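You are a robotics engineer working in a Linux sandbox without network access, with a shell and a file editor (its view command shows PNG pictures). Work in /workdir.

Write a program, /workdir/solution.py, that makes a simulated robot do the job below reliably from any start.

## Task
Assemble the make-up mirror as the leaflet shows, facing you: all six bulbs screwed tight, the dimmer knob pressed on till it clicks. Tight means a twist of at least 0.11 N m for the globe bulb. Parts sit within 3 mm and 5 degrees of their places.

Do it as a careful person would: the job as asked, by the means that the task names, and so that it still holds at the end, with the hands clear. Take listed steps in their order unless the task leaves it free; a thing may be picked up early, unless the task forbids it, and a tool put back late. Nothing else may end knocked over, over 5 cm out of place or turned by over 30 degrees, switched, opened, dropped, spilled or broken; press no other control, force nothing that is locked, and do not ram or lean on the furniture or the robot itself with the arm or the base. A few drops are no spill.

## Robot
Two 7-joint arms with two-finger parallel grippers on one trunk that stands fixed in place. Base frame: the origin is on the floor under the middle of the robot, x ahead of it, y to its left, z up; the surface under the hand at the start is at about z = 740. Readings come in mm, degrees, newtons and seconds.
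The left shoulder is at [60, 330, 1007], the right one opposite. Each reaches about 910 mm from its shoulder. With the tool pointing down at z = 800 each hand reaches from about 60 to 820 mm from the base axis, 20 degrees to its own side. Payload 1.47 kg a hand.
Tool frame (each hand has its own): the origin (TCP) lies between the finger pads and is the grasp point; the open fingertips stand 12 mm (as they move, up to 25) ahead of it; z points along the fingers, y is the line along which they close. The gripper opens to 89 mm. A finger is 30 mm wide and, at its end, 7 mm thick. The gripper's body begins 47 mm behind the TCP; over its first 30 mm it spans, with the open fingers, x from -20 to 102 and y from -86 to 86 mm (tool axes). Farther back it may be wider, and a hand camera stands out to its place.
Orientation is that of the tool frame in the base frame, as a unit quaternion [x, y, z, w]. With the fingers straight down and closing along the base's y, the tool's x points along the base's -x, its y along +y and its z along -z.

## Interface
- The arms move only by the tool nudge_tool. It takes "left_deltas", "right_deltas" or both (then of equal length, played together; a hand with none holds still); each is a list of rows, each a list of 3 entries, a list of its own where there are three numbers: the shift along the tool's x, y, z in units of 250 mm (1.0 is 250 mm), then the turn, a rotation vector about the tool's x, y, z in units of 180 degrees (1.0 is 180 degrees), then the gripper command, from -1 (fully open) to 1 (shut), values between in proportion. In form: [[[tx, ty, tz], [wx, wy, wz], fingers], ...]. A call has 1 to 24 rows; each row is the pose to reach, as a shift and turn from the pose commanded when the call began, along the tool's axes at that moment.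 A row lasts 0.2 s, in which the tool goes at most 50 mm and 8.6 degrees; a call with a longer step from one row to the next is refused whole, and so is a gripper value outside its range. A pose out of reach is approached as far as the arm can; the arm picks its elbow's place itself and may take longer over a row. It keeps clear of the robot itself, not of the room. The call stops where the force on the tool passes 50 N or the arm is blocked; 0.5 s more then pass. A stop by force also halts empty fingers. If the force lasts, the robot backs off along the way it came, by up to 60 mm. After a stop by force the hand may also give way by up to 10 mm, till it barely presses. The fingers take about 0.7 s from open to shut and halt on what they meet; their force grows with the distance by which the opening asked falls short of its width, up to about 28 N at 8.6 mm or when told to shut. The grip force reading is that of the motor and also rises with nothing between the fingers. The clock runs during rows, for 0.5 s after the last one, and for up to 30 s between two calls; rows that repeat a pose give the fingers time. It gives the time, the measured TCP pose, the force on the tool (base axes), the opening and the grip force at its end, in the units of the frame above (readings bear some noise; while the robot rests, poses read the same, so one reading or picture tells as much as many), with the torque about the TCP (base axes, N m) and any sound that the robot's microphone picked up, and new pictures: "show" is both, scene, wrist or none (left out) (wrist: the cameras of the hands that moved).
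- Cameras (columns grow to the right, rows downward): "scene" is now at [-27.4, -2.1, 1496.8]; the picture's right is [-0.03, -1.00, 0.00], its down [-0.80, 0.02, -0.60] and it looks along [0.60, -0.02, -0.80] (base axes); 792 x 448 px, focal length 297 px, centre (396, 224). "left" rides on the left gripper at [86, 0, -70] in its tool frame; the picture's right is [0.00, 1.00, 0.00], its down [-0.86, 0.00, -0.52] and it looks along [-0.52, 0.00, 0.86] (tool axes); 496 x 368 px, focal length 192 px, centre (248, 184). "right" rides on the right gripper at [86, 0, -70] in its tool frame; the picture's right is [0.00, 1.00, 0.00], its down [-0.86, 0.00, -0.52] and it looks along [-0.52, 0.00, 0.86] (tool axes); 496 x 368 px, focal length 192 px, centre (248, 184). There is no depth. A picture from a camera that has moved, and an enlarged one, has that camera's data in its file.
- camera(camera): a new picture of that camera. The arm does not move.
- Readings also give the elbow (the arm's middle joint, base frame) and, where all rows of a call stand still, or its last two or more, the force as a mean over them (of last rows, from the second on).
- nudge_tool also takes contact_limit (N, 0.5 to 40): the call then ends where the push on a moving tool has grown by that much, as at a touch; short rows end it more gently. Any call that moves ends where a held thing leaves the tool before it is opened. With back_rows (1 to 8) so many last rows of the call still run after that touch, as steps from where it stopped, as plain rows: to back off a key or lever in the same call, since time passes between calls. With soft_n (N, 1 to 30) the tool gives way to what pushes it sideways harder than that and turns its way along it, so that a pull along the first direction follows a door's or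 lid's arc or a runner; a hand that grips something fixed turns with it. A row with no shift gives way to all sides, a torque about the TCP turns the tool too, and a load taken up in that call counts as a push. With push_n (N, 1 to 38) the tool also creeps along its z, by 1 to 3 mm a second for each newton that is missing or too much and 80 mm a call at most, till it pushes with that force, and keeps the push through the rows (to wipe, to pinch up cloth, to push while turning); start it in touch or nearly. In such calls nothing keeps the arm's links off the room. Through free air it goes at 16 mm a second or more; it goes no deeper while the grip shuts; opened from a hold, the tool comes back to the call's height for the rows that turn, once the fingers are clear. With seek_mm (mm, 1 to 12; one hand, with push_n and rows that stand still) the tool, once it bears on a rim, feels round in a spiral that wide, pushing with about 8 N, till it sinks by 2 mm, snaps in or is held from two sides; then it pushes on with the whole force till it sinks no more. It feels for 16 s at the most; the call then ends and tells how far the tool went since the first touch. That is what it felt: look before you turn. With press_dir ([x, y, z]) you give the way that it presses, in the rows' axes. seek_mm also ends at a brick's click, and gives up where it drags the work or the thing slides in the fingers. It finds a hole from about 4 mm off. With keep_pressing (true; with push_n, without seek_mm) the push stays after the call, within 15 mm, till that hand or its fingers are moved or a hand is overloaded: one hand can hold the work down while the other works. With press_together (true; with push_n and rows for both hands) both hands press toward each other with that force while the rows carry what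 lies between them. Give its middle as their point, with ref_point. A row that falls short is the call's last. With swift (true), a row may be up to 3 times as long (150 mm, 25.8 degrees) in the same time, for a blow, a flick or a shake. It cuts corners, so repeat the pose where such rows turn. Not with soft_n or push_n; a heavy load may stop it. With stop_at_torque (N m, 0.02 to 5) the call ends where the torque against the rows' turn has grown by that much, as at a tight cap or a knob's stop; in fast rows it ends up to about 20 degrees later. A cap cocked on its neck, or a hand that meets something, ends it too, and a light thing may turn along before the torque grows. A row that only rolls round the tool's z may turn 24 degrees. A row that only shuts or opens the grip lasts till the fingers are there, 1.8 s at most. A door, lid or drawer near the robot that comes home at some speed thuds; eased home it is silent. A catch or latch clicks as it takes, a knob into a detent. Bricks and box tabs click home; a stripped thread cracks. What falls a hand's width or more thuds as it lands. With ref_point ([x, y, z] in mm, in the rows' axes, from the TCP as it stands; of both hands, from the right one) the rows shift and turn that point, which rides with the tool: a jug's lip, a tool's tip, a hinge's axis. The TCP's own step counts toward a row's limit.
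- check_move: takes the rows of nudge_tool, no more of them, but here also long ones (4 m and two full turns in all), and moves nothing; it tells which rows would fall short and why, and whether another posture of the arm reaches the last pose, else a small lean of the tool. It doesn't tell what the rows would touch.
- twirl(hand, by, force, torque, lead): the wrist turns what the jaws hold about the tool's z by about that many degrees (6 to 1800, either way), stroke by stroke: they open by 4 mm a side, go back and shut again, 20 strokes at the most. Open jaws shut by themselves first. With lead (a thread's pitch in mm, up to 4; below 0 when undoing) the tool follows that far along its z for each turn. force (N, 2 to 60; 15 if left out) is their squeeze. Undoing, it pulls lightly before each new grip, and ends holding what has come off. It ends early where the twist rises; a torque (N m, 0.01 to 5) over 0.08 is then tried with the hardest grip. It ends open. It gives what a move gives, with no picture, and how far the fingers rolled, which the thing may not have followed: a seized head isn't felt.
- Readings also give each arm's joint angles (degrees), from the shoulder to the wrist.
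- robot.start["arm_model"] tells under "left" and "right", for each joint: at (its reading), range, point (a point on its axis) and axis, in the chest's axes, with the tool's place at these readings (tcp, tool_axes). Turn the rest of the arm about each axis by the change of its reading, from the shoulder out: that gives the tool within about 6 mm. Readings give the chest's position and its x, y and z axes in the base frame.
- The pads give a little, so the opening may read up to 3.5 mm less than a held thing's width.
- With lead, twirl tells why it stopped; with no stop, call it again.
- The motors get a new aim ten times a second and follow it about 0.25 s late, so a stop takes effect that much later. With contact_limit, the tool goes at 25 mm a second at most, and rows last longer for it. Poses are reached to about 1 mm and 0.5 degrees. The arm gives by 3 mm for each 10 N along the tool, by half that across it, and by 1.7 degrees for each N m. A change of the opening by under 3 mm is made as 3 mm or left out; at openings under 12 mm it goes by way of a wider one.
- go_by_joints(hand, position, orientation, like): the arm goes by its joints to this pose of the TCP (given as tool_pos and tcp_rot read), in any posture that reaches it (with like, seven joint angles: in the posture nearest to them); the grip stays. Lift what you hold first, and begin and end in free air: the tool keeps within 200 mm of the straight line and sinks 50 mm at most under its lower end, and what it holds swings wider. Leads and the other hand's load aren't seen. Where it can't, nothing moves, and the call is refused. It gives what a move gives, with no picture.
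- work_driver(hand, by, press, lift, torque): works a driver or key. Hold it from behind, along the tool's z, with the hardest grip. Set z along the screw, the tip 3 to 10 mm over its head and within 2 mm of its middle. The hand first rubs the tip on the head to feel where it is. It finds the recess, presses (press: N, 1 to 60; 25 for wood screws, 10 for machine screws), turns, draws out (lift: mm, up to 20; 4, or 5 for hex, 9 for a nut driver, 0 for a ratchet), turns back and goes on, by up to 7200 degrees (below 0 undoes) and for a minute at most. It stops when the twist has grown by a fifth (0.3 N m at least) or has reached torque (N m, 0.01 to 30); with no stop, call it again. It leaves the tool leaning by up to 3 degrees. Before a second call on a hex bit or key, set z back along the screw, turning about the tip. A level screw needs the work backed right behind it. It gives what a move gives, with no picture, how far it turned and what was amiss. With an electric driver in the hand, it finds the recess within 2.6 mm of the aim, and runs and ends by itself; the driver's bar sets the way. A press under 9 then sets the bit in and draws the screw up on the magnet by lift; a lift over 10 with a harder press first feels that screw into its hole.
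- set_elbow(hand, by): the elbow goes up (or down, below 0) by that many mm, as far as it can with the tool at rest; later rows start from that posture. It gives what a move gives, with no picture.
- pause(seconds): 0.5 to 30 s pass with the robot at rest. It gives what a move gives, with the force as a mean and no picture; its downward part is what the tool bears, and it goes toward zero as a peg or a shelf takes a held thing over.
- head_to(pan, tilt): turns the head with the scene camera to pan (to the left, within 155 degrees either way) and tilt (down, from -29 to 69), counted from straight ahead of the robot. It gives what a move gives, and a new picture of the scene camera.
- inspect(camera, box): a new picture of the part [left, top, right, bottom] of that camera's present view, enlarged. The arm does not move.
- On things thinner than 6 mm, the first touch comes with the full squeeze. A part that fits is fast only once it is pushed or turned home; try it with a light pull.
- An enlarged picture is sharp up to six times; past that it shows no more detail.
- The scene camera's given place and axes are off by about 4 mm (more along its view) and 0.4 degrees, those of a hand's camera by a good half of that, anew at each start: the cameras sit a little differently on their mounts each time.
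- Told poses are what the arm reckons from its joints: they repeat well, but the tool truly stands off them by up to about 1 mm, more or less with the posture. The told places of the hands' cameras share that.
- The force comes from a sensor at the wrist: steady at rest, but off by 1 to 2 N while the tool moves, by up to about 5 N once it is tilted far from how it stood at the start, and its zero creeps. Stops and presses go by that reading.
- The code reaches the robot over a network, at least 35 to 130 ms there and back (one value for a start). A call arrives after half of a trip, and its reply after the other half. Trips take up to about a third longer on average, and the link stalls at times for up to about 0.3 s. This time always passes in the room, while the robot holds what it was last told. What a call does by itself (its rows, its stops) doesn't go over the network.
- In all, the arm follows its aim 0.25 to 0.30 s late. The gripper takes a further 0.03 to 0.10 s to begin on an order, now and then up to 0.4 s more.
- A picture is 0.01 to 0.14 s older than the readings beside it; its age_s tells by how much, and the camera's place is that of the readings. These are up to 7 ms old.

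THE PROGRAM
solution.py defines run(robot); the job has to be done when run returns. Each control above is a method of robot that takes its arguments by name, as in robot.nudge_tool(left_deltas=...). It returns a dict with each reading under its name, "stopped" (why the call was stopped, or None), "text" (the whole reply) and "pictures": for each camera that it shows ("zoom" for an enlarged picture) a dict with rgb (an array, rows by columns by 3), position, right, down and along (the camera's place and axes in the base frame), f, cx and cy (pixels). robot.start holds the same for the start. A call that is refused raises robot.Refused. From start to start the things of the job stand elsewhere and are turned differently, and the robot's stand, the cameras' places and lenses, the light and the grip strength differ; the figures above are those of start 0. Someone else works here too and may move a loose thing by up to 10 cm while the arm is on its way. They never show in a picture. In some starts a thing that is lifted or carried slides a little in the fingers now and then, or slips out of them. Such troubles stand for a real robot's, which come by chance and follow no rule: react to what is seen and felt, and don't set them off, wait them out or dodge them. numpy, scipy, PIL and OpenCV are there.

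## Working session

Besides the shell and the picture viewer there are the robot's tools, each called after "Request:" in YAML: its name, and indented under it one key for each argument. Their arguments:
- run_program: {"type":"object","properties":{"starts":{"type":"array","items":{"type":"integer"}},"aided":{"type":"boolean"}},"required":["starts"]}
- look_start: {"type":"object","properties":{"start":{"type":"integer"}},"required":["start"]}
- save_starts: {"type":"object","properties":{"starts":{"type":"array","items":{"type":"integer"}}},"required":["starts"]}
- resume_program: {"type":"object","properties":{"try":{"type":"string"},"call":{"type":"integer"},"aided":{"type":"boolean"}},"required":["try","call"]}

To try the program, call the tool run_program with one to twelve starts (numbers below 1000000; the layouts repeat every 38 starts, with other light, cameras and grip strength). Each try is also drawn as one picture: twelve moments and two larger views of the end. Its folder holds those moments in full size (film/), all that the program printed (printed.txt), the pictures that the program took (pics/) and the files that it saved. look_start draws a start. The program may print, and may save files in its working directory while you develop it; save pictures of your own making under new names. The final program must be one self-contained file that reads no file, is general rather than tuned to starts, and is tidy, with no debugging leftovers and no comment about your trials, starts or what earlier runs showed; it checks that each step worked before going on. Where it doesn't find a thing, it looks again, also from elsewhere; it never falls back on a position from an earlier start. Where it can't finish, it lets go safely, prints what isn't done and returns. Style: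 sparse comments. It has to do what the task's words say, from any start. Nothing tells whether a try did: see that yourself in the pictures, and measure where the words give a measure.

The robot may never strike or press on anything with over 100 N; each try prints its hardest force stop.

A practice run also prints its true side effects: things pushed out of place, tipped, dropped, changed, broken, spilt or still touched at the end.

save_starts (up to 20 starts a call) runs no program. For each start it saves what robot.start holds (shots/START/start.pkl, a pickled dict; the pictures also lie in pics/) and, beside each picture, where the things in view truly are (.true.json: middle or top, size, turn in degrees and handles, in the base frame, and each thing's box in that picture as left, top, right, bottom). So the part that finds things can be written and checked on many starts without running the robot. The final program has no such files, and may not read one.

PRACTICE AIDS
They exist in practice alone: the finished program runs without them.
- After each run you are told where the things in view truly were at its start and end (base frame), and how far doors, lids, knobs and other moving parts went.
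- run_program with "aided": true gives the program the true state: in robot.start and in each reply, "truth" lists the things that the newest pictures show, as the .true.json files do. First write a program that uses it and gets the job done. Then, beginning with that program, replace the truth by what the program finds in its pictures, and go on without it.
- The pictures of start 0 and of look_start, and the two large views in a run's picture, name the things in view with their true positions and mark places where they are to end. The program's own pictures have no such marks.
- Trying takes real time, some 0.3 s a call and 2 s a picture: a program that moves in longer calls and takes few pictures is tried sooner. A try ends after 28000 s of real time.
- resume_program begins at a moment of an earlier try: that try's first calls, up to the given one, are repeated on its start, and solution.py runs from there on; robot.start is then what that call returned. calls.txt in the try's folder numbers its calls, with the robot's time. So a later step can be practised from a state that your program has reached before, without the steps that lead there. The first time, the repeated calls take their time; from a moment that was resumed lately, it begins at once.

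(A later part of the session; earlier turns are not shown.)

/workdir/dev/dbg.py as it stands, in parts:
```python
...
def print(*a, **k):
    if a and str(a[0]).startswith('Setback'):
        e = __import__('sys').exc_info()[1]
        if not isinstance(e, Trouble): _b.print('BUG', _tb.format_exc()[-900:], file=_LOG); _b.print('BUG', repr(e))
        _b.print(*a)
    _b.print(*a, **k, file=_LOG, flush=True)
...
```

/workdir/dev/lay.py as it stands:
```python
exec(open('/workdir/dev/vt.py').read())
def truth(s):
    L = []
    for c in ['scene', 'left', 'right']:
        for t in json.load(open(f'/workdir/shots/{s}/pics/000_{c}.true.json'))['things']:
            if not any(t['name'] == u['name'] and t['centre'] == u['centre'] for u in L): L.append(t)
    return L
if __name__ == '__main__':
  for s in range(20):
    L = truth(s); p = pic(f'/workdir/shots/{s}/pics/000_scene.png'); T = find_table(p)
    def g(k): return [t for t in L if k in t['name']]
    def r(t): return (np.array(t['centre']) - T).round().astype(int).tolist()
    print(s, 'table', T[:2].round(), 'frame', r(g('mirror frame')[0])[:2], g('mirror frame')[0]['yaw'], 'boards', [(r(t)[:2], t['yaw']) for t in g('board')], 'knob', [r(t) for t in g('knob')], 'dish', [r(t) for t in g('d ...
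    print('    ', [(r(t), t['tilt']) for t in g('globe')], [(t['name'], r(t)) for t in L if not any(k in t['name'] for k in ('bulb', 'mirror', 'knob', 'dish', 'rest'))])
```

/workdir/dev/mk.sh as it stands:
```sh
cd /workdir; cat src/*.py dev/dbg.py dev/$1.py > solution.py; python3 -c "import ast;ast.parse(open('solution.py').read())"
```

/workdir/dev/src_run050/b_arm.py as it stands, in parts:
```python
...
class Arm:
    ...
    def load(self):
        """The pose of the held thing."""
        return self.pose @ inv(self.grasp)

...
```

```bash
cd /workdir; cut -c1-210 runs/052_start501/log.txt | sed 's/ q=\[[^]]*\]//; s/like=\[[^]]*\]//' | sed -n 1,135p
```

```text
>> survey
    frame at [426.0 34.6 788.9] err [-2.0 -2.4 -0.1] yaw 0.3/0.0 tilt 0.0/0 (#189)
    dish at [577.4 44.0 773.0] err [2.4 -3.0 -5.0] yaw -0.0/121.0 tilt 0.0/18 (#189)
    foot at [594.7 13.4 766.9] err [-2.3 -1.6 -0.1] yaw -89.8/-90.0 tilt 0.0/0 (#189)
    knob at [573.1 -52.1 769.0] err [-1.9 -1.1 -1.0] yaw -0.0/-88.0 tilt 0.0/0 (#189)
    bulb 39 at [614.5 241.2 757.3] err [-12.5 -6.8 -6.7] yaw -26.6/52.0 tilt 0.0/69 (#189)
    bulb 40 at [557.2 -267.6 757.3] err [10.2 3.4 -6.7] yaw -26.6/-129.0 tilt 0.0/69 (#189)
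    bulb 41 at [623.8 -254.8 757.3] err [-6.2 10.2 -6.7] yaw -26.6/-42.0 tilt 0.0/69 (#189)
    bulb 42 at [413.6 -261.6 749.3] err [-11.4 -2.6 -11.7] yaw -26.6/-176.0 tilt 0.0/93 (#189)
    bulb 43 at [339.3 215.7 749.3] err [-14.7 -0.3 -6.7] yaw -26.6/55.0 tilt 0.0/69 (#189)
    bulb 44 at [465.3 333.5 757.3] err [-0.7 -13.5 -6.7] yaw -26.6/68.0 tilt 0.0/69 (#189)
== saved c189 at call 189
>> turn_foot
>> take left foot
!! take: the left arm finds no way there
>> take right foot
!! take: the right arm finds no way there
>> take left foot
#190 t=230.2 go_b L  off=1 p=[460.2 308.1 1070.1] F=[0.4 -0.2 -0.3] T=[0.02 0.06 0.01] op=0.0 
#191 t=231.5 go_b L  off=7 p=[571.7 180.4 985.8] F=[0.3 -0.5 -0.9] T=[0.04 0.04 0.03] op=0.0 
#192 t=233.6 go_b L  off=0 p=[607.6 13.1 856.0] F=[0.3 -0.2 -0.4] T=[0.02 0.03 0.02] op=0.0 
#193 t=234.6 nudg2 L  p=[608.7 13.7 855.0] F=[0.2 -0.2 -0.4] T=[0.00 0.02 0.02] op=76.0 
!! take: the foot is not where it was
!! turn_foot: the foot is not where it was
Setback: the foot is not where it was.
>> clear_hand left
>> clear_hand right
>> survey
#195 t=236.8 go_b L  off=2 p=[573.9 180.0 986.1] F=[0.3 -0.4 -0.3] T=[0.04 0.04 0.03] op=76.0 
#196 t=238.3 go_b L  off=0 p=[461.7 306.9 1070.5] F=[0.4 -0.1 -0.5] T=[0.00 0.08 0.01] op=76.0 
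#197 t=239.5 go_b L  off=0 p=[316.1 365.8 1102.8] F=[0.1 0.0 0.1] T=[-0.01 0.03 0.01] op=76.0 
    frame at [426.0 34.6 788.9] err [-2.0 -2.4 -0.1] yaw 0.3/0.0 tilt 0.0/0 (#203)
    dish at [577.2 44.0 773.0] err [2.2 -3.0 -5.0] yaw -0.0/121.0 tilt 0.0/18 (#203)
    foot at [594.6 13.3 766.9] err [-2.4 -1.7 -0.1] yaw -89.8/-90.0 tilt 0.0/0 (#203)
    knob at [573.0 -52.3 769.0] err [-2.0 -1.3 -1.0] yaw 0.0/-88.0 tilt 0.0/0 (#203)
    bulb 45 at [614.5 241.2 757.3] err [-12.5 -6.8 -6.7] yaw -26.6/52.0 tilt 0.0/69 (#203)
    bulb 46 at [623.8 -254.8 757.3] err [-6.2 10.2 -6.7] yaw -26.6/-42.0 tilt 0.0/69 (#203)
    bulb 47 at [557.2 -267.6 757.3] err [10.2 3.4 -6.7] yaw -26.6/-129.0 tilt 0.0/69 (#203)
    bulb 48 at [413.6 -261.6 749.3] err [-11.4 -2.6 -11.7] yaw -26.6/-176.0 tilt 0.0/93 (#203)
    bulb 49 at [339.3 215.7 749.3] err [-14.7 -0.3 -6.7] yaw -26.6/55.0 tilt 0.0/69 (#203)
    bulb 50 at [465.3 333.5 757.3] err [-0.7 -13.5 -6.7] yaw -26.6/68.0 tilt 0.0/69 (#203)
== saved c203 at call 203
>> turn_foot
>> take right foot
!! take: the right arm finds no way there
>> take left foot
!! take: the left arm finds no way there
>> take right foot
#204 t=255.8 go_b R  off=1 p=[469.3 -318.1 1063.1] F=[-0.3 0.1 0.9] T=[-0.02 -0.05 0.03] op=0.0 
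#205 t=257.9 go_b R  off=10 p=[579.7 -181.4 978.2] F=[-0.1 0.1 0.6] T=[0.02 0.01 0.00] op=0.0 
#206 t=260.0 go_b R  off=0 p=[592.2 13.2 852.6] F=[-0.5 0.6 0.5] T=[-0.07 -0.03 -0.02] op=0.0 
#207 t=261.0 nudg2 R  p=[592.1 12.6 852.1] F=[-0.8 0.5 0.4] T=[-0.06 -0.09 0.00] op=76.4 
#209 t=262.7 nudg1 R  p=[610.4 12.7 816.7] F=[-0.3 1.0 0.6] T=[-0.13 -0.01 -0.05] op=76.4 
#210 t=265.8 nudg8 R contact_limit=5 p=[623.3 11.9 786.7] F=[-0.4 0.5 0.9] T=[-0.06 0.00 -0.01] op=76.4 
#211 t=267.3 nudg1 R  p=[622.9 14.4 787.8] F=[-0.6 3.7 0.3] T=[0.57 0.06 0.34] op=66.0 
   grasp [-43.2 2.7 34.0] axis [0.41 -0.01 -0.91] tool [0.41 0.01 -0.91]
#212 t=269.7 nudg15 R  p=[624.0 11.6 839.2] F=[-0.4 0.6 0.4] T=[-0.09 -0.05 -0.05] op=0.0 stopped in row 10 (right hand): the held thing left the tool; the commanded pose is now the m
!! turn_foot: a thing slipped out of the fingers
Setback: a thing slipped out of the fingers.
>> clear_hand left
>> clear_hand right
#213 t=270.5 nudg1 R  p=[624.1 11.7 839.5] F=[-0.7 0.9 0.5] T=[-0.12 -0.07 -0.05] op=0.0 
>> survey
#214 t=271.8 go_b R  off=1 p=[619.9 -137.5 947.2] F=[-0.7 0.2 0.5] T=[-0.01 -0.08 -0.01] op=0.0 
#215 t=273.0 go_b R  off=5 p=[550.4 -262.3 1028.4] F=[-0.2 -0.1 0.5] T=[0.02 0.00 0.01] op=0.0 
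#216 t=274.9 go_b R  off=0 p=[439.4 -340.2 1079.6] F=[0.0 0.1 0.8] T=[0.01 0.00 0.01] op=0.0 
#217 t=276.9 go_b R  off=0 p=[316.7 -366.1 1102.3] F=[0.0 -0.3 0.6] T=[0.04 0.00 0.01] op=0.0 
    frame at [426.1 34.6 788.9] err [-1.9 -2.4 -0.1] yaw 0.3/0.0 tilt 0.0/0 (#223)
    dish at [575.6 41.4 773.0] err [0.6 -2.6 -4.0] yaw -0.0/142.0 tilt 0.0/15 (#223)
    knob at [579.7 -53.4 769.0] err [-2.3 -0.4 -1.0] yaw 0.0/-89.0 tilt 0.0/0 (#223)
    foot at [601.8 11.7 766.9] err [-3.2 -1.3 -0.1] yaw -90.2/-90.0 tilt 0.0/0 (#223)
    bulb 51 at [614.5 241.2 757.3] err [-12.5 -6.8 -6.7] yaw -26.6/52.0 tilt 0.0/69 (#223)
    bulb 52 at [623.8 -254.8 757.3] err [-6.2 10.2 -6.7] yaw -26.6/-42.0 tilt 0.0/69 (#223)
    bulb 53 at [557.2 -267.6 757.3] err [10.2 3.4 -6.7] yaw -26.6/-129.0 tilt 0.0/69 (#223)
    bulb 54 at [413.6 -261.6 749.3] err [-11.4 -2.6 -11.7] yaw -26.6/-176.0 tilt 0.0/93 (#223)
    bulb 55 at [339.3 215.7 749.3] err [-14.7 -0.3 -6.7] yaw -26.6/55.0 tilt 0.0/69 (#223)
    bulb 56 at [465.3 333.5 757.3] err [-0.7 -13.5 -6.7] yaw -26.6/68.0 tilt 0.0/69 (#223)
== saved c223 at call 223
>> turn_foot
>> take left foot
!! take: the left arm finds no way there
>> take right foot
#224 t=293.6 go_b R  off=1 p=[453.4 -255.8 1064.9] F=[-0.1 -0.2 1.1] T=[-0.01 -0.02 0.00] op=0.0 
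#225 t=294.9 go_b R  off=3 p=[564.3 -141.4 981.9] F=[-0.1 -0.2 0.7] T=[-0.04 -0.01 0.01] op=0.0 
#226 t=297.0 go_b R  off=1 p=[630.9 -47.1 841.9] F=[-0.2 -0.2 0.9] T=[-0.08 -0.02 0.00] op=0.0 
#227 t=298.0 nudg2 R  p=[630.6 -48.4 839.7] F=[0.1 -0.3 0.9] T=[-0.07 0.00 0.03] op=44.8 
#229 t=299.8 nudg1 R  p=[633.0 -17.2 815.3] F=[0.0 -0.3 1.0] T=[-0.09 0.00 0.03] op=44.8 
#230 t=302.8 nudg8 R contact_limit=5 p=[631.2 7.8 791.0] F=[0.0 -0.3 0.4] T=[-0.01 0.00 0.03] op=44.8 
#231 t=304.3 nudg1 R  p=[633.0 7.2 791.5] F=[2.6 0.1 0.8] T=[-0.29 0.00 -0.11] op=34.0 
   grasp [31.6 29.9 41.7] axis [-0.72 -0.00 -0.70] tool [0.01 0.72 -0.70]
#232 t=307.9 nudg15 R  p=[631.1 7.4 870.3] F=[-0.1 -0.6 -10.5] T=[-0.09 -0.33 0.01] op=34.0 
#233 t=310.6 nudg6 R  p=[702.2 4.2 871.9] F=[0.0 -0.3 -10.6] T=[-0.11 -0.28 0.03] op=34.0 
#234 t=312.7 nudg4 R  p=[702.3 2.5 799.2] F=[-0.1 -0.5 -10.4] T=[-0.12 -0.32 0.00] op=34.0 
#235 t=314.5 nudg6 R  p=[701.5 4.0 791.9] F=[0.9 -0.2 -8.5] T=[-0.28 -0.23 0.07] op=34.0 
#236 t=316.3 nudg1 R  p=[701.4 4.0 791.0] F=[0.1 -0.5 0.8] T=[-0.04 0.01 0.04] op=47.6 
#237 t=317.7 nudg3 R  p=[700.3 -42.8 836.4] F=[0.2 -0.5 1.1] T=[-0.05 0.00 0.03] op=47.6 
>> look_at_foot right
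#238 t=321.6 nudg13 R  p=[640.4 31.1 885.4] F=[-0.4 0.8 0.8] T=[-0.07 0.01 -0.03] op=88.4 
    foot at [671.0 7.4 766.7] err [-1.0 -2.6 -0.3] yaw -90.2/-90.0 tilt 0.0/0 (#239)
== saved c239 at call 239
>> install_knob
>> see_round right knob
>> look_round right
#240 t=323.9 nudg5 R  p=[542.8 -53.5 923.0] F=[-0.6 1.0 0.2] T=[-0.14 -0.06 -0.09] op=88.4 
    dish at [642.9 37.5 773.0] err [0.9 -2.5 -4.0] yaw 0.0/142.0 tilt 0.0/15 (#241)
    knob at [648.9 -59.1 769.0] err [-1.1 -3.1 -1.0] yaw 0.0/-89.0 tilt 0.0/0 (#241)
   upright True axis [0.01 0.00 1.00]
    knob at [649.7 -59.4 768.2] err [-0.3 -3.4 -1.8] yaw -88.7/-89.0 tilt 0.3/0 (#242)
>> take right knob
#243 t=334.0 nudg4 R  p=[627.2 -55.3 857.1] F=[-0.3 -0.1 1.0] T=[0.03 -0.01 0.02] op=37.2 
#245 t=335.0 nudg1 R  p=[635.3 -57.1 822.3] F=[-0.1 0.3 1.5] T=[0.00 0.02 0.01] op=37.2 
#246 t=337.2 nudg8 R contact_limit=5 p=[641.8 -58.2 788.0] F=[-0.3 0.0 0.8] T=[0.01 -0.03 0.02] op=37.2 
#247 t=338.2 nudg1 R  p=[641.9 -55.5 788.4] F=[0.6 2.8 0.8] T=[0.04 -0.05 0.01] op=25.6 
   grasp [4.7 2.6 13.1] axis [0.24 -0.00 -0.97] tool [0.23 -0.04 -0.97]
#248 t=339.7 nudg5 R  p=[642.7 -57.9 844.8] F=[-0.2 0.6 1.0] T=[-0.07 0.01 -0.01] op=0.0 stopped in row 5 (right hand): the held thing left the tool; the commanded pose is now the measu
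!! install_knob: a thing slipped out of the fingers
Setback: a thing slipped out of the fingers.
>> clear_hand left
>> clear_hand right
#249 t=340.5 nudg1 R  p=[642.6 -58.1 844.5] F=[0.0 0.1 0.6] T=[-0.01 0.02 0.01] op=0.0 
>> survey
#250 t=341.9 go_b R  off=1 p=[587.3 -198.9 972.8] F=[-0.4 -0.3 0.8] T=[0.02 -0.03 0.01] op=0.0 
#251 t=343.1 go_b R  off=1 p=[466.7 -308.3 1064.7] F=[-0.4 -0.6 1.1] T=[0.09 -0.05 0.01] op=0.0 
#252 t=344.4 go_b R  off=0 p=[316.2 -366.1 1102.0] F=[0.2 -0.3 0.9] T=[0.04 0.03 0.00] op=0.0 
    frame at [426.1 34.6 788.9] err [-1.9 -2.4 -0.1] yaw 0.3/0.0 tilt 0.0/0 (#260)
    dish at [639.9 26.7 773.0] err [1.9 -2.3 -4.0] yaw -0.0/151.0 tilt 0.0/14 (#260)
    knob at [644.8 -68.5 769.0] err [-3.2 -1.5 -1.0] yaw -0.0/-87.0 tilt 0.0/0 (#260)
    bulb 57 at [614.5 241.2 757.3] err [-12.5 -6.8 -6.7] yaw -26.6/52.0 tilt 0.0/69 (#260)
    bulb 58 at [623.8 -254.8 757.3] err [-6.2 10.2 -6.7] yaw -26.6/-42.0 tilt 0.0/69 (#260)
    bulb 59 at [557.2 -267.6 757.3] err [10.2 3.4 -6.7] yaw -26.6/-129.0 tilt 0.0/69 (#260)
    bulb 60 at [413.6 -261.6 749.3] err [-11.4 -2.6 -11.7] yaw -26.6/-176.0 tilt 0.0/93 (#260)
    bulb 61 at [339.3 215.7 749.3] err [-14.7 -0.3 -6.7] yaw -26.6/55.0 tilt 0.0/69 (#260)
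    bulb 62 at [465.3 333.5 757.3] err [-0.7 -13.5 -6.7] yaw -26.6/68.0 tilt 0.0/69 (#260)
== saved c260 at call 260
>> install_knob
```

View /workdir/runs/052_start501/film.png

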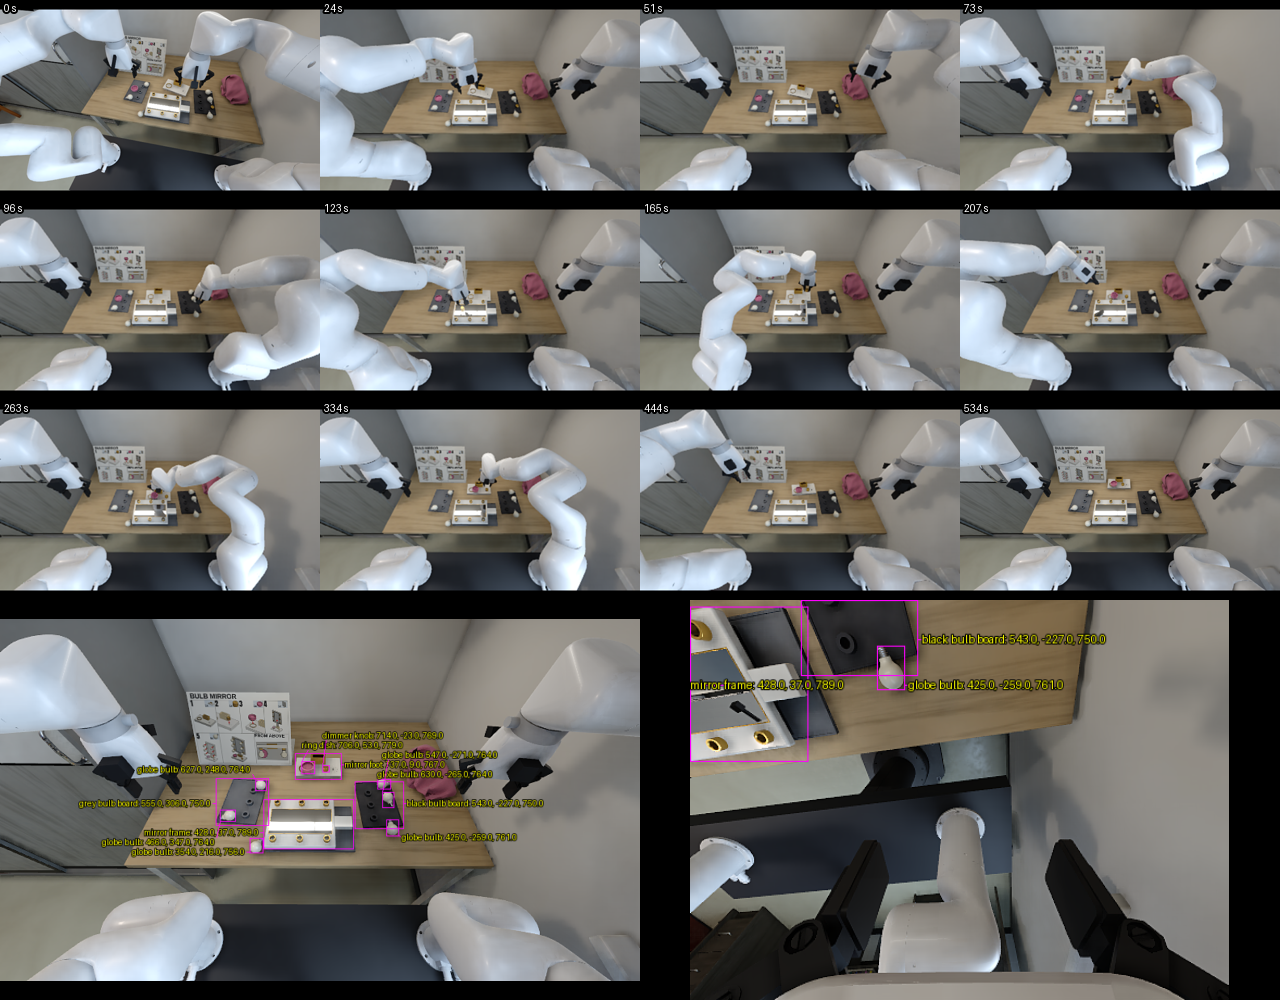

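```bash
cd /workdir && python3 - <<'EOF'
import pickle
for r,c in [('050_start505', 202), ('050_start501', 166), ('050_start496', 183), ('050_start504', 118)]:
    print(r, c, pickle.load(open(f'runs/{r}/state_c{c}.pkl','rb'))['state']['t'], [l for l in open(f'runs/{r}/calls.txt') if l.startswith(f'{c} ')])
EOF
cut -c1-200 runs/054_start504/log.txt | sed 's/ q=\[[^]]*\]//; s/like=\[[^]]*\]//' | grep -v "bulb \|go_b\|frame at\|dish at\|foot at" | sed -n 1,120p
```

```text
050_start505 202 263.3 ['202 266.7 s inspect\n']
050_start501 166 209.8 ['166 212.6 s inspect\n']
050_start496 183 214.1 ['183 221.5 s inspect\n']
050_start504 118 148.5 ['118 150.1 s inspect\n']
>> survey
>> search knob
>> survey
>> look_round left
#134 t=176.8 nudg2 L  p=[495.3 276.3 884.7] F=[0.2 1.2 0.0] T=[-0.15 0.03 -0.04] op=88.3 
>> look_round right
== saved c147 at call 147
>> install_knob
>> see_round right knob
>> look_round right
#148 t=206.1 nudg7 R  p=[382.6 -113.9 914.7] F=[0.3 0.0 -0.5] T=[0.03 0.06 0.01] op=89.0 
    knob at [374.2 -78.1 760.0] err [0.2 -0.1 -1.0] yaw 0.0/-25.0 tilt 0.0/85 (#149)
   upright False axis [-0.45 -0.89 0.04]
    knob at [373.9 -76.7 762.7] err [-0.1 1.3 1.7] yaw -116.5/-25.0 tilt 87.9/85 (#150)
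>> tip_round right knob
!! tip_round: the knob is hemmed in
!! install_knob: the knob is hemmed in
Setback: the knob is hemmed in.
>> clear_hand left
>> clear_hand right
>> survey
>> search knob
>> survey
>> look_round left
== saved c171 at call 171
>> install_knob
>> see_round left knob
>> look_round left
    knob at [389.3 177.2 749.0] err [15.3 255.2 -12.0] yaw -0.0/-25.0 tilt 0.0/85 (#173)
!! see_round: the knob is not where it was
!! install_knob: the knob is not where it was
Setback: the knob is not where it was.
>> clear_hand left
>> clear_hand right
>> survey
>> search knob
>> survey
>> look_round left
>> look_round right
== saved c203 at call 203
>> install_knob
>> see_round left knob
>> look_round left
    knob at [374.2 -77.5 760.0] err [0.2 0.5 -1.0] yaw -0.0/-25.0 tilt 0.0/85 (#210)
   upright False axis [-0.45 -0.89 0.04]
    knob at [373.5 -77.4 762.6] err [-0.5 0.6 1.6] yaw 63.3/-25.0 tilt 87.9/85 (#211)
>> tip_round left knob
!! tip_round: the knob is hemmed in
!! install_knob: the knob is hemmed in
Setback: the knob is hemmed in.
>> clear_hand left
>> clear_hand right
>> survey
>> search knob
>> survey
>> look_round left
>> look_round right
== saved c240 at call 240
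>> install_knob
>> see_round right knob
>> look_round right
#241 t=369.1 nudg11 R  p=[399.4 -106.6 914.4] F=[0.3 0.3 -0.3] T=[-0.01 0.06 0.01] op=89.0 
    knob at [373.2 -77.6 760.0] err [-0.8 0.4 -1.0] yaw -0.0/-25.0 tilt 0.0/85 (#242)
   upright False axis [-0.45 -0.89 0.03]
    knob at [373.4 -76.7 762.8] err [-0.6 1.3 1.8] yaw 63.2/-25.0 tilt 88.0/85 (#243)
>> tip_round right knob
!! tip_round: the knob is hemmed in
!! install_knob: the knob is hemmed in
Setback: the knob is hemmed in.
>> clear_hand left
>> clear_hand right
>> survey
>> search knob
>> survey
>> look_round left
>> look_round right
== saved c273 at call 273
>> install_knob
>> see_round left knob
>> look_round left
    knob at [373.8 -77.8 760.0] err [-0.2 0.2 -1.0] yaw -0.0/-25.0 tilt 0.0/85 (#280)
   upright False axis [-0.45 -0.89 0.04]
    knob at [373.2 -77.9 762.7] err [-0.8 0.1 1.7] yaw -116.6/-25.0 tilt 87.7/85 (#281)
>> tip_round left knob
!! tip_round: the knob is hemmed in
!! install_knob: the knob is hemmed in
Setback: the knob is hemmed in.
>> clear_hand left
>> clear_hand right
>> survey
>> search knob
>> survey
>> look_round left
>> look_round right
== saved c310 at call 310
>> install_knob
>> see_round right knob
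>> look_round right
#311 t=487.0 nudg7 R  p=[352.4 -50.4 914.7] F=[0.1 -0.3 -0.4] T=[0.03 -0.01 0.01] op=89.0 
    knob at [374.4 -78.5 760.0] err [0.4 -0.5 -1.0] yaw -0.0/-25.0 tilt 0.0/85 (#312)
   upright False axis [-0.45 -0.89 0.03]
    knob at [374.3 -78.3 762.9] err [0.3 -0.3 1.9] yaw -116.7/-25.0 tilt 88.2/85 (#313)
>> tip_round right knob
!! tip_round: the knob is hemmed in
!! install_knob: the knob is hemmed in
Setback: the knob is hemmed in.
>> clear_hand left
>> clear_hand right
Not done: the knob is not in place; the dish is not in place; the frame is not in place; 6 of the bulbs are not tight.
```

View /workdir/runs/054_start504/film.png

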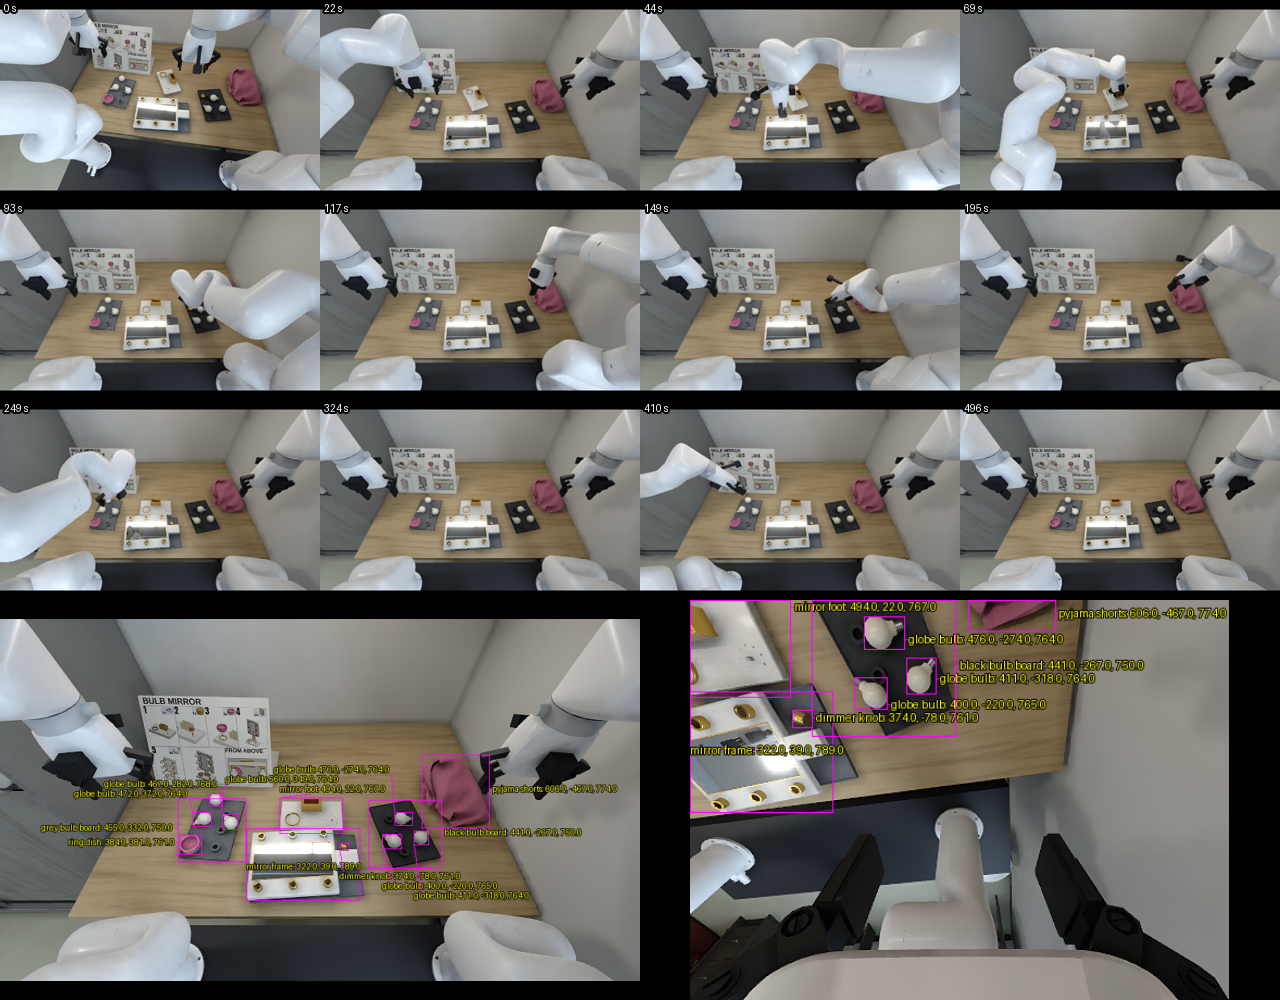

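```bash
cd /workdir && (sh dev/sims.sh 1 2 > /tmp/sims.txt 2>&1 &) ; cat src/i_frame.py src/j_bulbs.py
```

```text
    # -- 4: the frame

    def frame_ways(self):
        """The two ways of the hand to the top edge of the lying frame, and on up."""
        ends = [self.places['frame'] @ top_grasp(16, side, 11, PITCH) for side in (-1, 1)]
        return [[shift(70 * Z) @ G @ shift(-50 * Z), G @ shift(-30 * Z), G, shift(170 * Z) @ G @ shift(60 * Z)]
                for G in ends]

    def frame_askew(self):
        off = inv(self.places['rest']) @ self.places['frame']
        return norm((off[:3, 3] - 2 * Y) / (25, 5, 4)) > 1 or norm(rotvec(off) / (1.5, 1.5, 6)) > 1

    def reseat_frame(self, arm):
        """Draws the frame back into its place on the rest, by a socket that goes ahead."""
        F, goal = self.places['frame'], self.places['rest'] @ shift(0, 2, 0)
        ahead = apply(inv(F), goal[:3, 3]) + 30 * F[2, :3] * (-1, -1, 0)
        grasps = [(-s[:2] @ unit(ahead[:2]) / 15, facing(shift(s), tip_depth(23) - 13, roll), [goal])
                  for s in SOCKETS for roll in range(0, 360, 30)]

        def refit(picture, T):
            socket = min(SOCKETS, key=lambda s: norm(apply(T, s) - arm.pose[:3, 3]))
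            share, M = fit([picture], mouth_outline, T @ shift(socket), (4, 4, 1, 0, 0, 0), 3)
            return share, M @ shift(-socket)

        self.take(arm, 'frame', grasps, 23, refit, 130)
        arm.held, end = None, goal @ arm.grasp
        over = shift(0, 0, 6) @ end
        lifted = shift(0, 0, over[2, 3] - arm.pose[2, 3]) @ arm.pose
        if not arm.move(lifted, over, step=6, swing=2, settle=1, contact_limit=12):
            arm.move(end, step=2, settle=1)
        arm.grip(34)
        arm.move(shift(0, 0, 70) @ arm.pose, step=25)
        self.survey()
        if 'frame' not in self.places or self.frame_askew():
            raise Trouble('the frame lies askew on its rest')

    def raise_frame(self, arm):
        """Takes the frame by its top edge, tips it up on its tongue, takes it deeper and lifts it."""
        F, ways, width = self.places['frame'], self.frame_ways(), 48

        def tipped(degrees):
            T = turn(F[:3, 0], min(degrees, 17), apply(F, (0, -100, -9))) @ F
            return turn(F[:3, 0], max(degrees - 17, 0), apply(T, TONGUE_END - 9 * Z)) @ T

        def cost(way):
            lane, balls = between(way[:3], 15, 8), hand_balls(width)
            if self.room.hand_clearance(lane, balls, ('frame',)).min() <= 0:
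                return np.inf
            return 4 * max(0, 10 - self.room.hand_clearance(lane, balls, ('frame', 'rest')).min())

        side = (-1, 1)[arm.reach([(cost(way), way) for way in ways], width=width)]
        picture = arm.camera.look(apply(F, SOCKETS), 20)
        share, F = settle(picture, frame_outline, F)
        if share < .4:
            raise Trouble('the frame is not where it was')
        G = F @ top_grasp(16, side, 11, PITCH)
        arm.move(G @ shift(0, 0, -30), settle=1)
        if arm.move(G, step=6, settle=1, contact_limit=6):
            raise Trouble('the fingers met something by the frame')
        share, T = settle(self.scene.look(apply(F, SOCKETS), 30), frame_outline, F)
        if share < .3 or norm((T - F)[:3, 3]) > 5:
            raise Trouble('the frame is not where it was')
        if not 26 < arm.grip(0) < 40:
            arm.grip(width)
            raise Trouble('the fingers missed the frame')
        arc = [G] + [tipped(a) @ top_grasp(18, side, 0, PITCH - a) for a in (6, 12, 17, 23, 29, PITCH)]
        arm.move(*arc[1:], step=15, settle=1)
        arm.grip(26)
        arm.move(arm.pose @ shift(0, 0, 36), step=10, settle=1)
        if not 14 < arm.grip(0) < 24:
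            raise Trouble('the frame left the fingers')
        arm.held, arm.grasp = 'frame', top_grasp(54, side)
        self.raised = arm.side, arm.grasp, arc
        self.forget('frame')
        arm.move(shift(0, 0, 90) @ arm.pose, step=15, settle=1)

    def lay_frame(self):
        """Lays the frame back on its rest, the way it was raised."""
        side, grasp, arc = self.raised
        arm = getattr(self, side)
        if arm is not self.bearer:
            self.hand_over(arm.other, [grasp])
        stand = arc[-1] @ shift(0, 0, 36) @ inv(grasp) @ arm.grasp
        arm.travel(shift(0, 0, 90) @ stand, stand, step=25)
        arm.move(shift(0, 0, 10) @ stand, step=20)
        arm.move(stand, step=2, contact_limit=3)
        arm.grip(26)
        arm.move(arc[-1], step=10, settle=1)
        arm.grip(0)
        arm.move(*arc[-2::-1], step=15, settle=1)
        self.release(arm, 48)
        self.note('frame', self.places['rest'])
        self.survey()

    def see_frame(self, camera, T, doubt=(6, 6, 6, 3, 3, 3)):
        picture = camera.look(apply(T, [*SOCKETS, TONGUE_END]), 30)
        guess = match(picture, frame_outline, [T @ turn(Z, a) for a in range(-8, 9)], 20)[1]
        return best(fit([picture], frame_outline, G, doubt, 4) for G in (T, guess))

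    def check_frame(self, arm, doubt):
        """Looks how the frame hangs in the fingers."""
        if not 14 < arm.opening < 25:
            raise Slipped('the frame left the fingers')
        share, T = self.see_frame(self.scene, arm.load, doubt)
        if share < .45:
            raise Trouble('the frame is not seen in the fingers')
        arm.grasp = inv(T) @ arm.pose
        return T

    def hand_over(self, giver, grasps):
        """The other hand takes the upright frame by one of these grasps."""
        taker, sign = giver.other, getattr(self, self.raised[0]).sign
        places = [pose((x, self.table[1] / 2 + y * sign, z), np.array([-Y, Z, -X]).T)
                  for x, y, z in ((450, 20, 1020), (420, 50, 1020), (480, 0, 1040), (400, 80, 1040))]
        costs = [i + taker.strain(U @ np.array(grasps) @ shift(0, 0, -90)).min() for i, U in enumerate(places)]
        U = places[giver.reach([(cost, [U @ giver.grasp]) for cost, U in zip(costs, places)], step=30)]
        giver.move(U @ giver.grasp, settle=1)
        U = self.check_frame(giver, (3, 3, 1, 1, 1, 3))
        self.note('frame', U)
        try:
            G = U @ grasps[taker.reach([(0, [U @ G @ shift(0, 0, -90), U @ G]) for G in grasps], width=45)]
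        finally:
            self.forget('frame')
        if taker.move(G, step=6, settle=1, contact_limit=6) or not 14 < taker.grip(0) < 24:
            taker.move(taker.pose, width=45, settle=3)
            taker.move(G @ shift(0, 0, -90), step=25)
            raise Trouble('the other hand missed the frame')
        giver.grip(50)
        giver.held, taker.held, taker.grasp = None, 'frame', inv(U) @ G
        giver.move(giver.pose @ shift(0, 0, -85), step=25)

    def install_frame(self):
        if not self.bearer:
            self.stand_bulbs(lambda: self.lying() + self.in_the_way('frame'))
            arm = self.left if self.places['frame'][1, 1] > 0 else self.right
            arm.other.park()
            if self.frame_askew():
                self.reseat_frame(arm)
            self.raise_frame(arm)
        if self.bearer.side == self.raised[0]:
            sign = self.bearer.sign
            self.hand_over(self.bearer, [pointing((62 * sign, 45, 0), -sign * X, side * Y) for side in (1, -1)])
        arm = self.bearer
        self.insert_frame(arm)
        arm.press(-Z, 8, 5)
        self.release(arm, 45, 70)
        self.fitted.add('frame')
        seat = self.places['foot'] @ SEATS['frame']
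        share, T = self.see_frame(self.scene, seat)
        self.note('frame', T if share > .6 else seat)

    def insert_frame(self, arm):
        """Dips a corner of the tongue into the slot, leans it against the slot's walls, rights it and lowers it."""
        side, foot = -arm.sign, self.places['foot']
        corner, nook = TONGUE_END + (23 * side, 0, 9), SLOT + (23.6 * side, -9.6, 0)

        def at(inset, height, tilt):
            lean = turn(X, 12 * tilt) @ turn(Y, 5 * side * tilt) @ pose(rotation=SEATS['frame'][:3, :3])
            return foot @ shift(nook + (-side * inset, inset, height)) @ lean @ shift(-corner) @ arm.grasp

        def felt():
            return apply(inv(foot) @ arm.load, corner) - nook

        arm.travel(at(3, 40, 0), at(3, 10, 1), at(0, -32, 0), step=25, skip=('foot',))
        for _ in range(3):
            arm.move(at(3, 18, 0), step=15, settle=1)
            self.check_frame(arm, (3, 3, .5, .2, .2, 3))
            share, T = fit_foot(self.scene.look(foot[:3, 3], 110), foot)
            if share < .3 or norm(T[:3, 3] - foot[:3, 3]) > 4:
                raise Trouble('the foot is not where it was')
            nook = SLOT + (23.6 * side, -9.6, 0)
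            arm.move(at(3, 14, 1), at(3, 5, 1), step=12, swing=3, settle=1)
            arm.move(at(3, -4.5, 1), step=1.5, settle=1, contact_limit=2)
            depth = felt()[2]
            if depth < -2:
                arm.move(at(-2.5, depth - .5, 1), step=2, settle=1)
                nook = nook + felt() * (1, 1, 0)
                arm.move(at(-.5, depth - .5, 1), at(-.5, min(depth - 1.5, -4), 0), step=8, swing=2)
                arm.move(at(-.3, -8, 0), at(.5, -14, 0), at(.5, -35, 0), step=3, contact_limit=5)
                if felt()[2] < -27:
                    return
            arm.move(shift(0, 0, 15 - felt()[2]) @ arm.pose, step=6)
        raise Trouble('the frame does not go into its slot')

    # -- 5: the bulbs

    def fetch_bulb(self, arm, name):
        """Takes a standing bulb end on and draws it out of its holder."""
        floor = self.spot(self.holder_under(self.spot(name))) - 13 * Z

        def refit(picture, T):
            share, centre = fit_globe(picture, match(picture, globe_outline, [shift(T[:3, 3])], 12, 1)[1][:3, 3])
            aside = norm((centre - floor)[:2])
            return share * (aside < 13), pointing(centre, floor - centre if aside > 3.5 else -Z, T[:3, 0])

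        self.note(name, bulb_at(level(self.spot(name), floor[2] + BULB_TIP), -Z))
        grasps = [(0, turn(Z, roll) @ shift(0, 0, -END_DEPTH), None) for roll in range(0, 360, 15)]
        self.take(arm, name, grasps, 2 * GLOBE, refit, square=True)
        taken = arm.pose
        arm.move(taken @ shift(0, 0, -20), taken @ shift(0, 0, -70), step=20, settle=1)
        self.check_bulb(arm)
        arm.source = taken @ inv(arm.grasp)

    def check_bulb(self, arm):
        """Looks how a bulb held end on sits in the fingers."""
        picture = arm.camera.look(apply(arm.load, [0 * Z, 22 * Z]), 27)
        share, B = fit_held(picture, arm.load)
        if abs(arm.opening - 2 * GLOBE + 1.5) > 5:
            raise Slipped('the bulb left the fingers')
        if share < .45:
            raise Trouble('the bulb is not seen in the fingers')
        arm.grasp = inv(pointing(B[:3, 3], B[:3, 2], arm.pose[:3, 0])) @ arm.pose

    def socket(self, k, mouth=None):
        """A socket's pose; a seen mouth tells how the frame leans in its slot."""
        if mouth is None:
            return self.places['frame'] @ shift(SOCKETS[k])
        M = self.places['foot'] @ SEATS['frame'] @ shift(SOCKETS[k])
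        lean = np.degrees((apply(inv(M), mouth)[2] + 1) / (SOCKETS[k] - TONGUE_END)[1])
        M = pose(mouth, (M @ turn(X, np.clip(lean, -2.3, 2.3)))[:3, :3])
        self.note('frame', M @ shift(-SOCKETS[k]))
        return M

    def face_socket(self, arm, k, grasp, width=None):
        """Brings the hand before a socket, with room for long strokes; gives their first roll and their span."""
        M, rolls = self.socket(k), np.arange(0, 675, 15)
        gaps = self.roomy([facing(M, TIGHT + END_DEPTH, roll) for roll in rolls], 50, ('frame', lit(k)), ())
        sweeps = [(first, span, gaps[(rolls >= first) & (rolls <= first + span)].min())
                  for span in (300, 255, 210, 165, 135, 105) for first in rolls[:24]]
        ways = [(3000 / span + max(0, 12 - gap) / 3 if gap > 4 else np.inf,
                 [facing(M, out, first + share * span) @ grasp
                  for out, share in ((85, 0), (LOOSE, 0), (LOOSE, .5), (TIGHT, 1))])
                for first, span, gap in sweeps]
        return sweeps[arm.reach(ways, width=width)][:2]

    def see_socket(self, arm, k):
        M = self.socket(k)
        picture = arm.camera.look(M[:3, 3], 32)
        M = match(picture, mouth_outline, [M @ shift(0, 0, out) for out in (0, -6, 6, -12, 12)], 12, 1)[1]
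        share, M = fit([picture], mouth_outline, M, (4, 4, 6, 0, 0, 0), 1.5)
        if share < .55:
            raise Trouble('a socket is not where it was')
        return self.socket(k, M[:3, 3])

    def standing_out(self, arm):
        """How far the held globe is seen to stand out from the socket."""
        share, out = fit_collar(arm.camera.look(apply(arm.load, LOOSE * Z), 26), arm.load)
        return out if share > .5 else np.nan

    def start_thread(self, arm, k, first, span):
        """Sets the held bulb into a socket and turns it till the thread holds it against a light pull."""
        for push in (1, 1.5, 2, 2.5):
            M = self.see_socket(arm, k)
            self.check_bulb(arm)
            if angle(arm.grasp[:3, 2], Z) > 9:
                raise Trouble('the bulb sits askew in the fingers')
            axis = inv(arm.grasp)
            arm.move(facing(M, 44, first) @ arm.grasp, step=15, settle=1)
            arm.move(facing(M, LOOSE - push, first) @ arm.grasp, step=1.5, settle=1, contact_limit=4)
            if not self.standing_out(arm) > LOOSE + 1.5:
                start = arm.pose
                cocked = arm.roll(span, span * LEAD, 8, axis, stop_at_torque=.12)
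                before, turned = self.standing_out(arm), rolled(start, arm.pose)
                if not cocked:
                    resisted = arm.move(arm.pose @ shift(0, 0, -2.5), step=1.25, settle=1, contact_limit=4)
                    least, most = max(before - 1.5, TIGHT + 2), min(before + 1.5, LOOSE - .3)
                    if resisted or least < self.standing_out(arm) < most:
                        return turned
                arm.roll(-turned, -turned * LEAD, 8, axis)
            if arm.move(facing(M, 50, first) @ arm.grasp, step=2, contact_limit=4):
                return 0
            arm.move(facing(M, 85, first) @ arm.grasp, settle=1)
        raise Trouble('a bulb does not catch in its socket')

    def regrip(self, arm, k, first):
        """Shuts the open fingers on a globe that sits in its socket."""
        out = max(TIGHT, LOOSE - self.turned[k] * LEAD)
        B = facing(self.socket(k), out, first)
        share, B = fit_limb(arm.camera.look(B[:3, 3], 34), B, 12)
        if share < .55:
            self.see_socket(arm, k)
            del self.turned[k]
            self.fitted.remove(lit(k))
            self.forget(lit(k))
            raise Slipped('a bulb fell out of its socket')
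        B = facing(self.socket(k, apply(B, out * Z)), out, first)
        self.note(lit(k), B)
        arm.move(B @ shift(0, 0, -END_DEPTH), step=15, settle=1)
        idle = arm.twist
        if abs(arm.grip(0) - 2 * GLOBE + 1.5) > 4:
            raise Trouble('the fingers missed a bulb')
        return idle

    def tighten(self, arm, k, first, span):
        """Turns a started bulb stroke by stroke, at last in small steps, till it holds the twist."""
        seated = self.turned[k] > FREE_TURNS + 150
        for _ in range(20):
            idle, start = self.regrip(arm, k, first), arm.pose
            for pace, end in ((22, min(span, FREE_TURNS - self.turned[k])), (8, span)):
                rest = end - rolled(start, arm.pose)
                if rest > 2 * pace and not seated:
                    seated = arm.roll(rest, rest * LEAD, pace, stop_at_torque=.12)
            steps = 0
            while seated and rolled(start, arm.pose) < span and idle - arm.twist < TWIST:
                arm.roll(3, pace=3)
                steps += 1
                seated = steps < 3 or idle - arm.twist > .06
            held, turned = arm.twist, rolled(start, arm.pose)
            self.turned[k] += turned
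            arm.grip(49)
            if arm.twist - held > TWIST - .02 and self.turned[k] > FREE_TURNS:
                self.tight.add(k)
                arm.move(arm.pose @ shift(0, 0, -65), step=25)
                return
            seated = seated or arm.twist - held > .09
            arm.roll(-turned)
        raise Trouble('a bulb does not come tight')

    def install_bulb(self):
        """Screws in one more bulb."""
        for k in set(self.turned) - self.tight:
            arm = self.arms[k % 2]
            arm.other.park()
            return self.tighten(arm, k, *self.face_socket(arm, k, shift(0, 0, -END_DEPTH), 49))
        name = self.next_bulb()
        arm = self.arm_for(name)
        k = max(set(range(6)) - self.tight, key=lambda k: (self.arms[k % 2] is arm, k))
        self.fetch_bulb(arm, name)
        first, span = self.face_socket(arm, k, arm.grasp)
        start = facing(self.socket(k), 0, first)
        self.turned[k] = self.start_thread(arm, k, first, span)
        self.fitted.add(lit(k))
        self.note(lit(k), arm.load)
        arm.grip(49)
        arm.held = None
        arm.roll(-rolled(start, arm.pose))
        self.tighten(arm, k, first, span)

    def frame_lean(self):
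        """How far the middle of the finished frame stands ahead of its place."""
        seat = self.places['foot'] @ SEATS['frame']
        picture = self.scene.look(apply(seat, SOCKETS + TIGHT * Z), 35)
        share, T = fit([picture], lamps_outline, seat @ shift(TONGUE_END), (1, .5, 1, 3, 1.5, 1), 8)
        if share < .5:
            raise Trouble('the mirror is not where it was')
        return apply(inv(seat) @ T, -TONGUE_END)[2]

    def right_frame(self):
        """The bulbs tip the frame forward; tipped back, its tongue slides to the slot's front wall and holds it up."""
        arm = self.arm_for('foot')
        for push, limit in ((12, 1.5), (14, 3), (15, 3)):
            self.survey()
            if self.frame_lean() < limit:
                break
            top = self.places['foot'] @ SEATS['frame'] @ shift(0, 112, 9)
            pokes = np.array([facing(top, tip_depth(0), roll) for roll in range(0, 360, 15)])
            gaps = self.roomy(pokes @ shift(0, 0, push), 0, ('frame',), ())
            ways = [(max(0, 20 - gap) if gap > 8 else np.inf, [P @ shift(0, 0, -90), P]) for P, gap in zip(pokes, gaps)]
            P = pokes[arm.reach(ways, width=0)]
            arm.move(P @ shift(0, 0, -18), step=25, settle=1)
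            arm.move(P @ shift(0, 0, push), step=3, settle=1, contact_limit=6)
            arm.move(P @ shift(0, 0, -12), step=2)
            arm.move(P @ shift(0, 0, -90), step=25)
        self.righted = True

    def next_bulb(self):
        """The name of a bulb that stands in a holder and has been looked at."""
        for _ in range(6):
            if not self.loose('bulb'):
                self.search('bulb')
            self.stand_bulbs(self.lying)
            standing = [name for name in self.loose('bulb') if name not in self.lying()]
            if not standing:
                break
            name = min(standing, key=lambda n: (self.arm_for(n).parked, self.spot(n)[0]))
            arm = self.arm_for(name)
            arm.other.park()
            if name in self.seen:
                return name
            self.look_round(arm, self.spot(name))
        raise Trouble('no bulb can be taken end on')
```

```bash
cd /workdir && cat src/a_math.py | sed -n 1,40p; grep -n "#" src/*.py | grep -v "# -" | cut -c1-170; cat dev/e16.py; python3 dev/unused.py; grep -n "open(\|pickle\|truth\|print(" src/*.py | cut -c1-150
```

```text
"""Assembles the make-up mirror: foot, knob, dish, frame, then six bulbs."""
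import cv2
import numpy as np
from scipy.spatial.transform import Rotation

X, Y, Z = np.eye(3)
TABLE = 740.0


class Trouble(Exception):
    """A step did not work out."""


class Cramped(Trouble):
    """There is no room or reach for a move."""


class Moved(Trouble):
    """A thing is not where it was seen."""


class Slipped(Trouble):
    """A held thing left the fingers."""


# ---------------------------------------------------------------- geometry

def norm(v):
    return np.linalg.norm(v, axis=-1)


def unit(v):
    v = np.asarray(v, float)
    return v / np.maximum(norm(v), 1e-9)[..., None]


def wrap(degrees, period=360):
    return (degrees + period / 2) % period - period / 2


src/c_picture.py:5:# Weights on a picture's layers (light, red over blue, magenta over green) that tell a thing from its ground.
src/c_picture.py:127:# Edges are rows of: point, direction along the edge, direction out of the thing, layer weights.
src/d_parts.py:9:# The frame's origin is the middle of its plate: x across, y up, z out of its face.
src/d_parts.py:12:# The foot's origin is under its middle: x to its right, y to its back.
src/d_parts.py:16:# A board's origin is the middle of its floor; y points to the side with the holders.
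src/d_parts.py:18:# A bulb's origin is the centre of its globe; z points to its base.
src/d_parts.py:82:# The knob and the dish: outline when upright, colour, radius and height; then colour and corners of the profile.
src/g_job.py:5:# How far ahead of the TCP a globe's centre is held: from the side, and end on.
src/g_job.py:7:# How steeply the hand comes at the lying frame's edge.
src/g_job.py:9:# The hand's tilt and roll as it takes a tumbled part, and how far it can then swing that before it meets the table.
src/g_job.py:11:# How far a globe's centre stands out from the socket's mouth.
src/g_job.py:13:# The thread's lead in mm a degree, the degrees for which it surely runs free, and the twist to reach in N m.
src/h_foot.py:208:        # Pressed straight down, the outstretched arm would drag the knob outward.
def run(robot):
    go(begin(robot))
unused top run
unused local tongue_outline {'eye'}
unused local holder_outline {'eye'}
unused local table_outline {'eye'}
unused local leaflet_outline {'eye'}
longest lines [120, 120, 120, 119, 119, 119, 119, 119, 119, 119, 119, 119, 119, 119, 119, 118, 118, 118, 118, 118] 0 0
src/k_run.py:43:            print(f'Setback: {trouble}.')
src/k_run.py:95:                print(f'Setback: {trouble}.')
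src/k_run.py:106:                    print(f'Setback: {trouble}.')
src/k_run.py:114:        print(f'Not done: {"; ".join(undone)}.' if undone else 'The mirror is assembled and all six bulbs are tight.')
```

```bash
cd /workdir && sleep 120; cat /tmp/sims.txt | tail -20; pgrep -f dev/sim.py | wc -l; sh dev/mk.sh e16
```

```text
2 [224.  38.] foot [545.  18.] t=987 cpu=110 lF34 rK lD rB| rB| lB| lB| lB| lB k4:135 lB k2:300 lB k0:300 rB k5:135 rB k3:300 rB k1:300 lean lean OK
1 [ 275. -118.] foot [595. -98.] t=1005 cpu=116 rF34 rK lD rB| rB| rB| lB| lB| lB| rB k5:135 rB k3:300 rB k1:300 lB k4:135 lB k2:300 lB k0:300 lean lean OK
0
```

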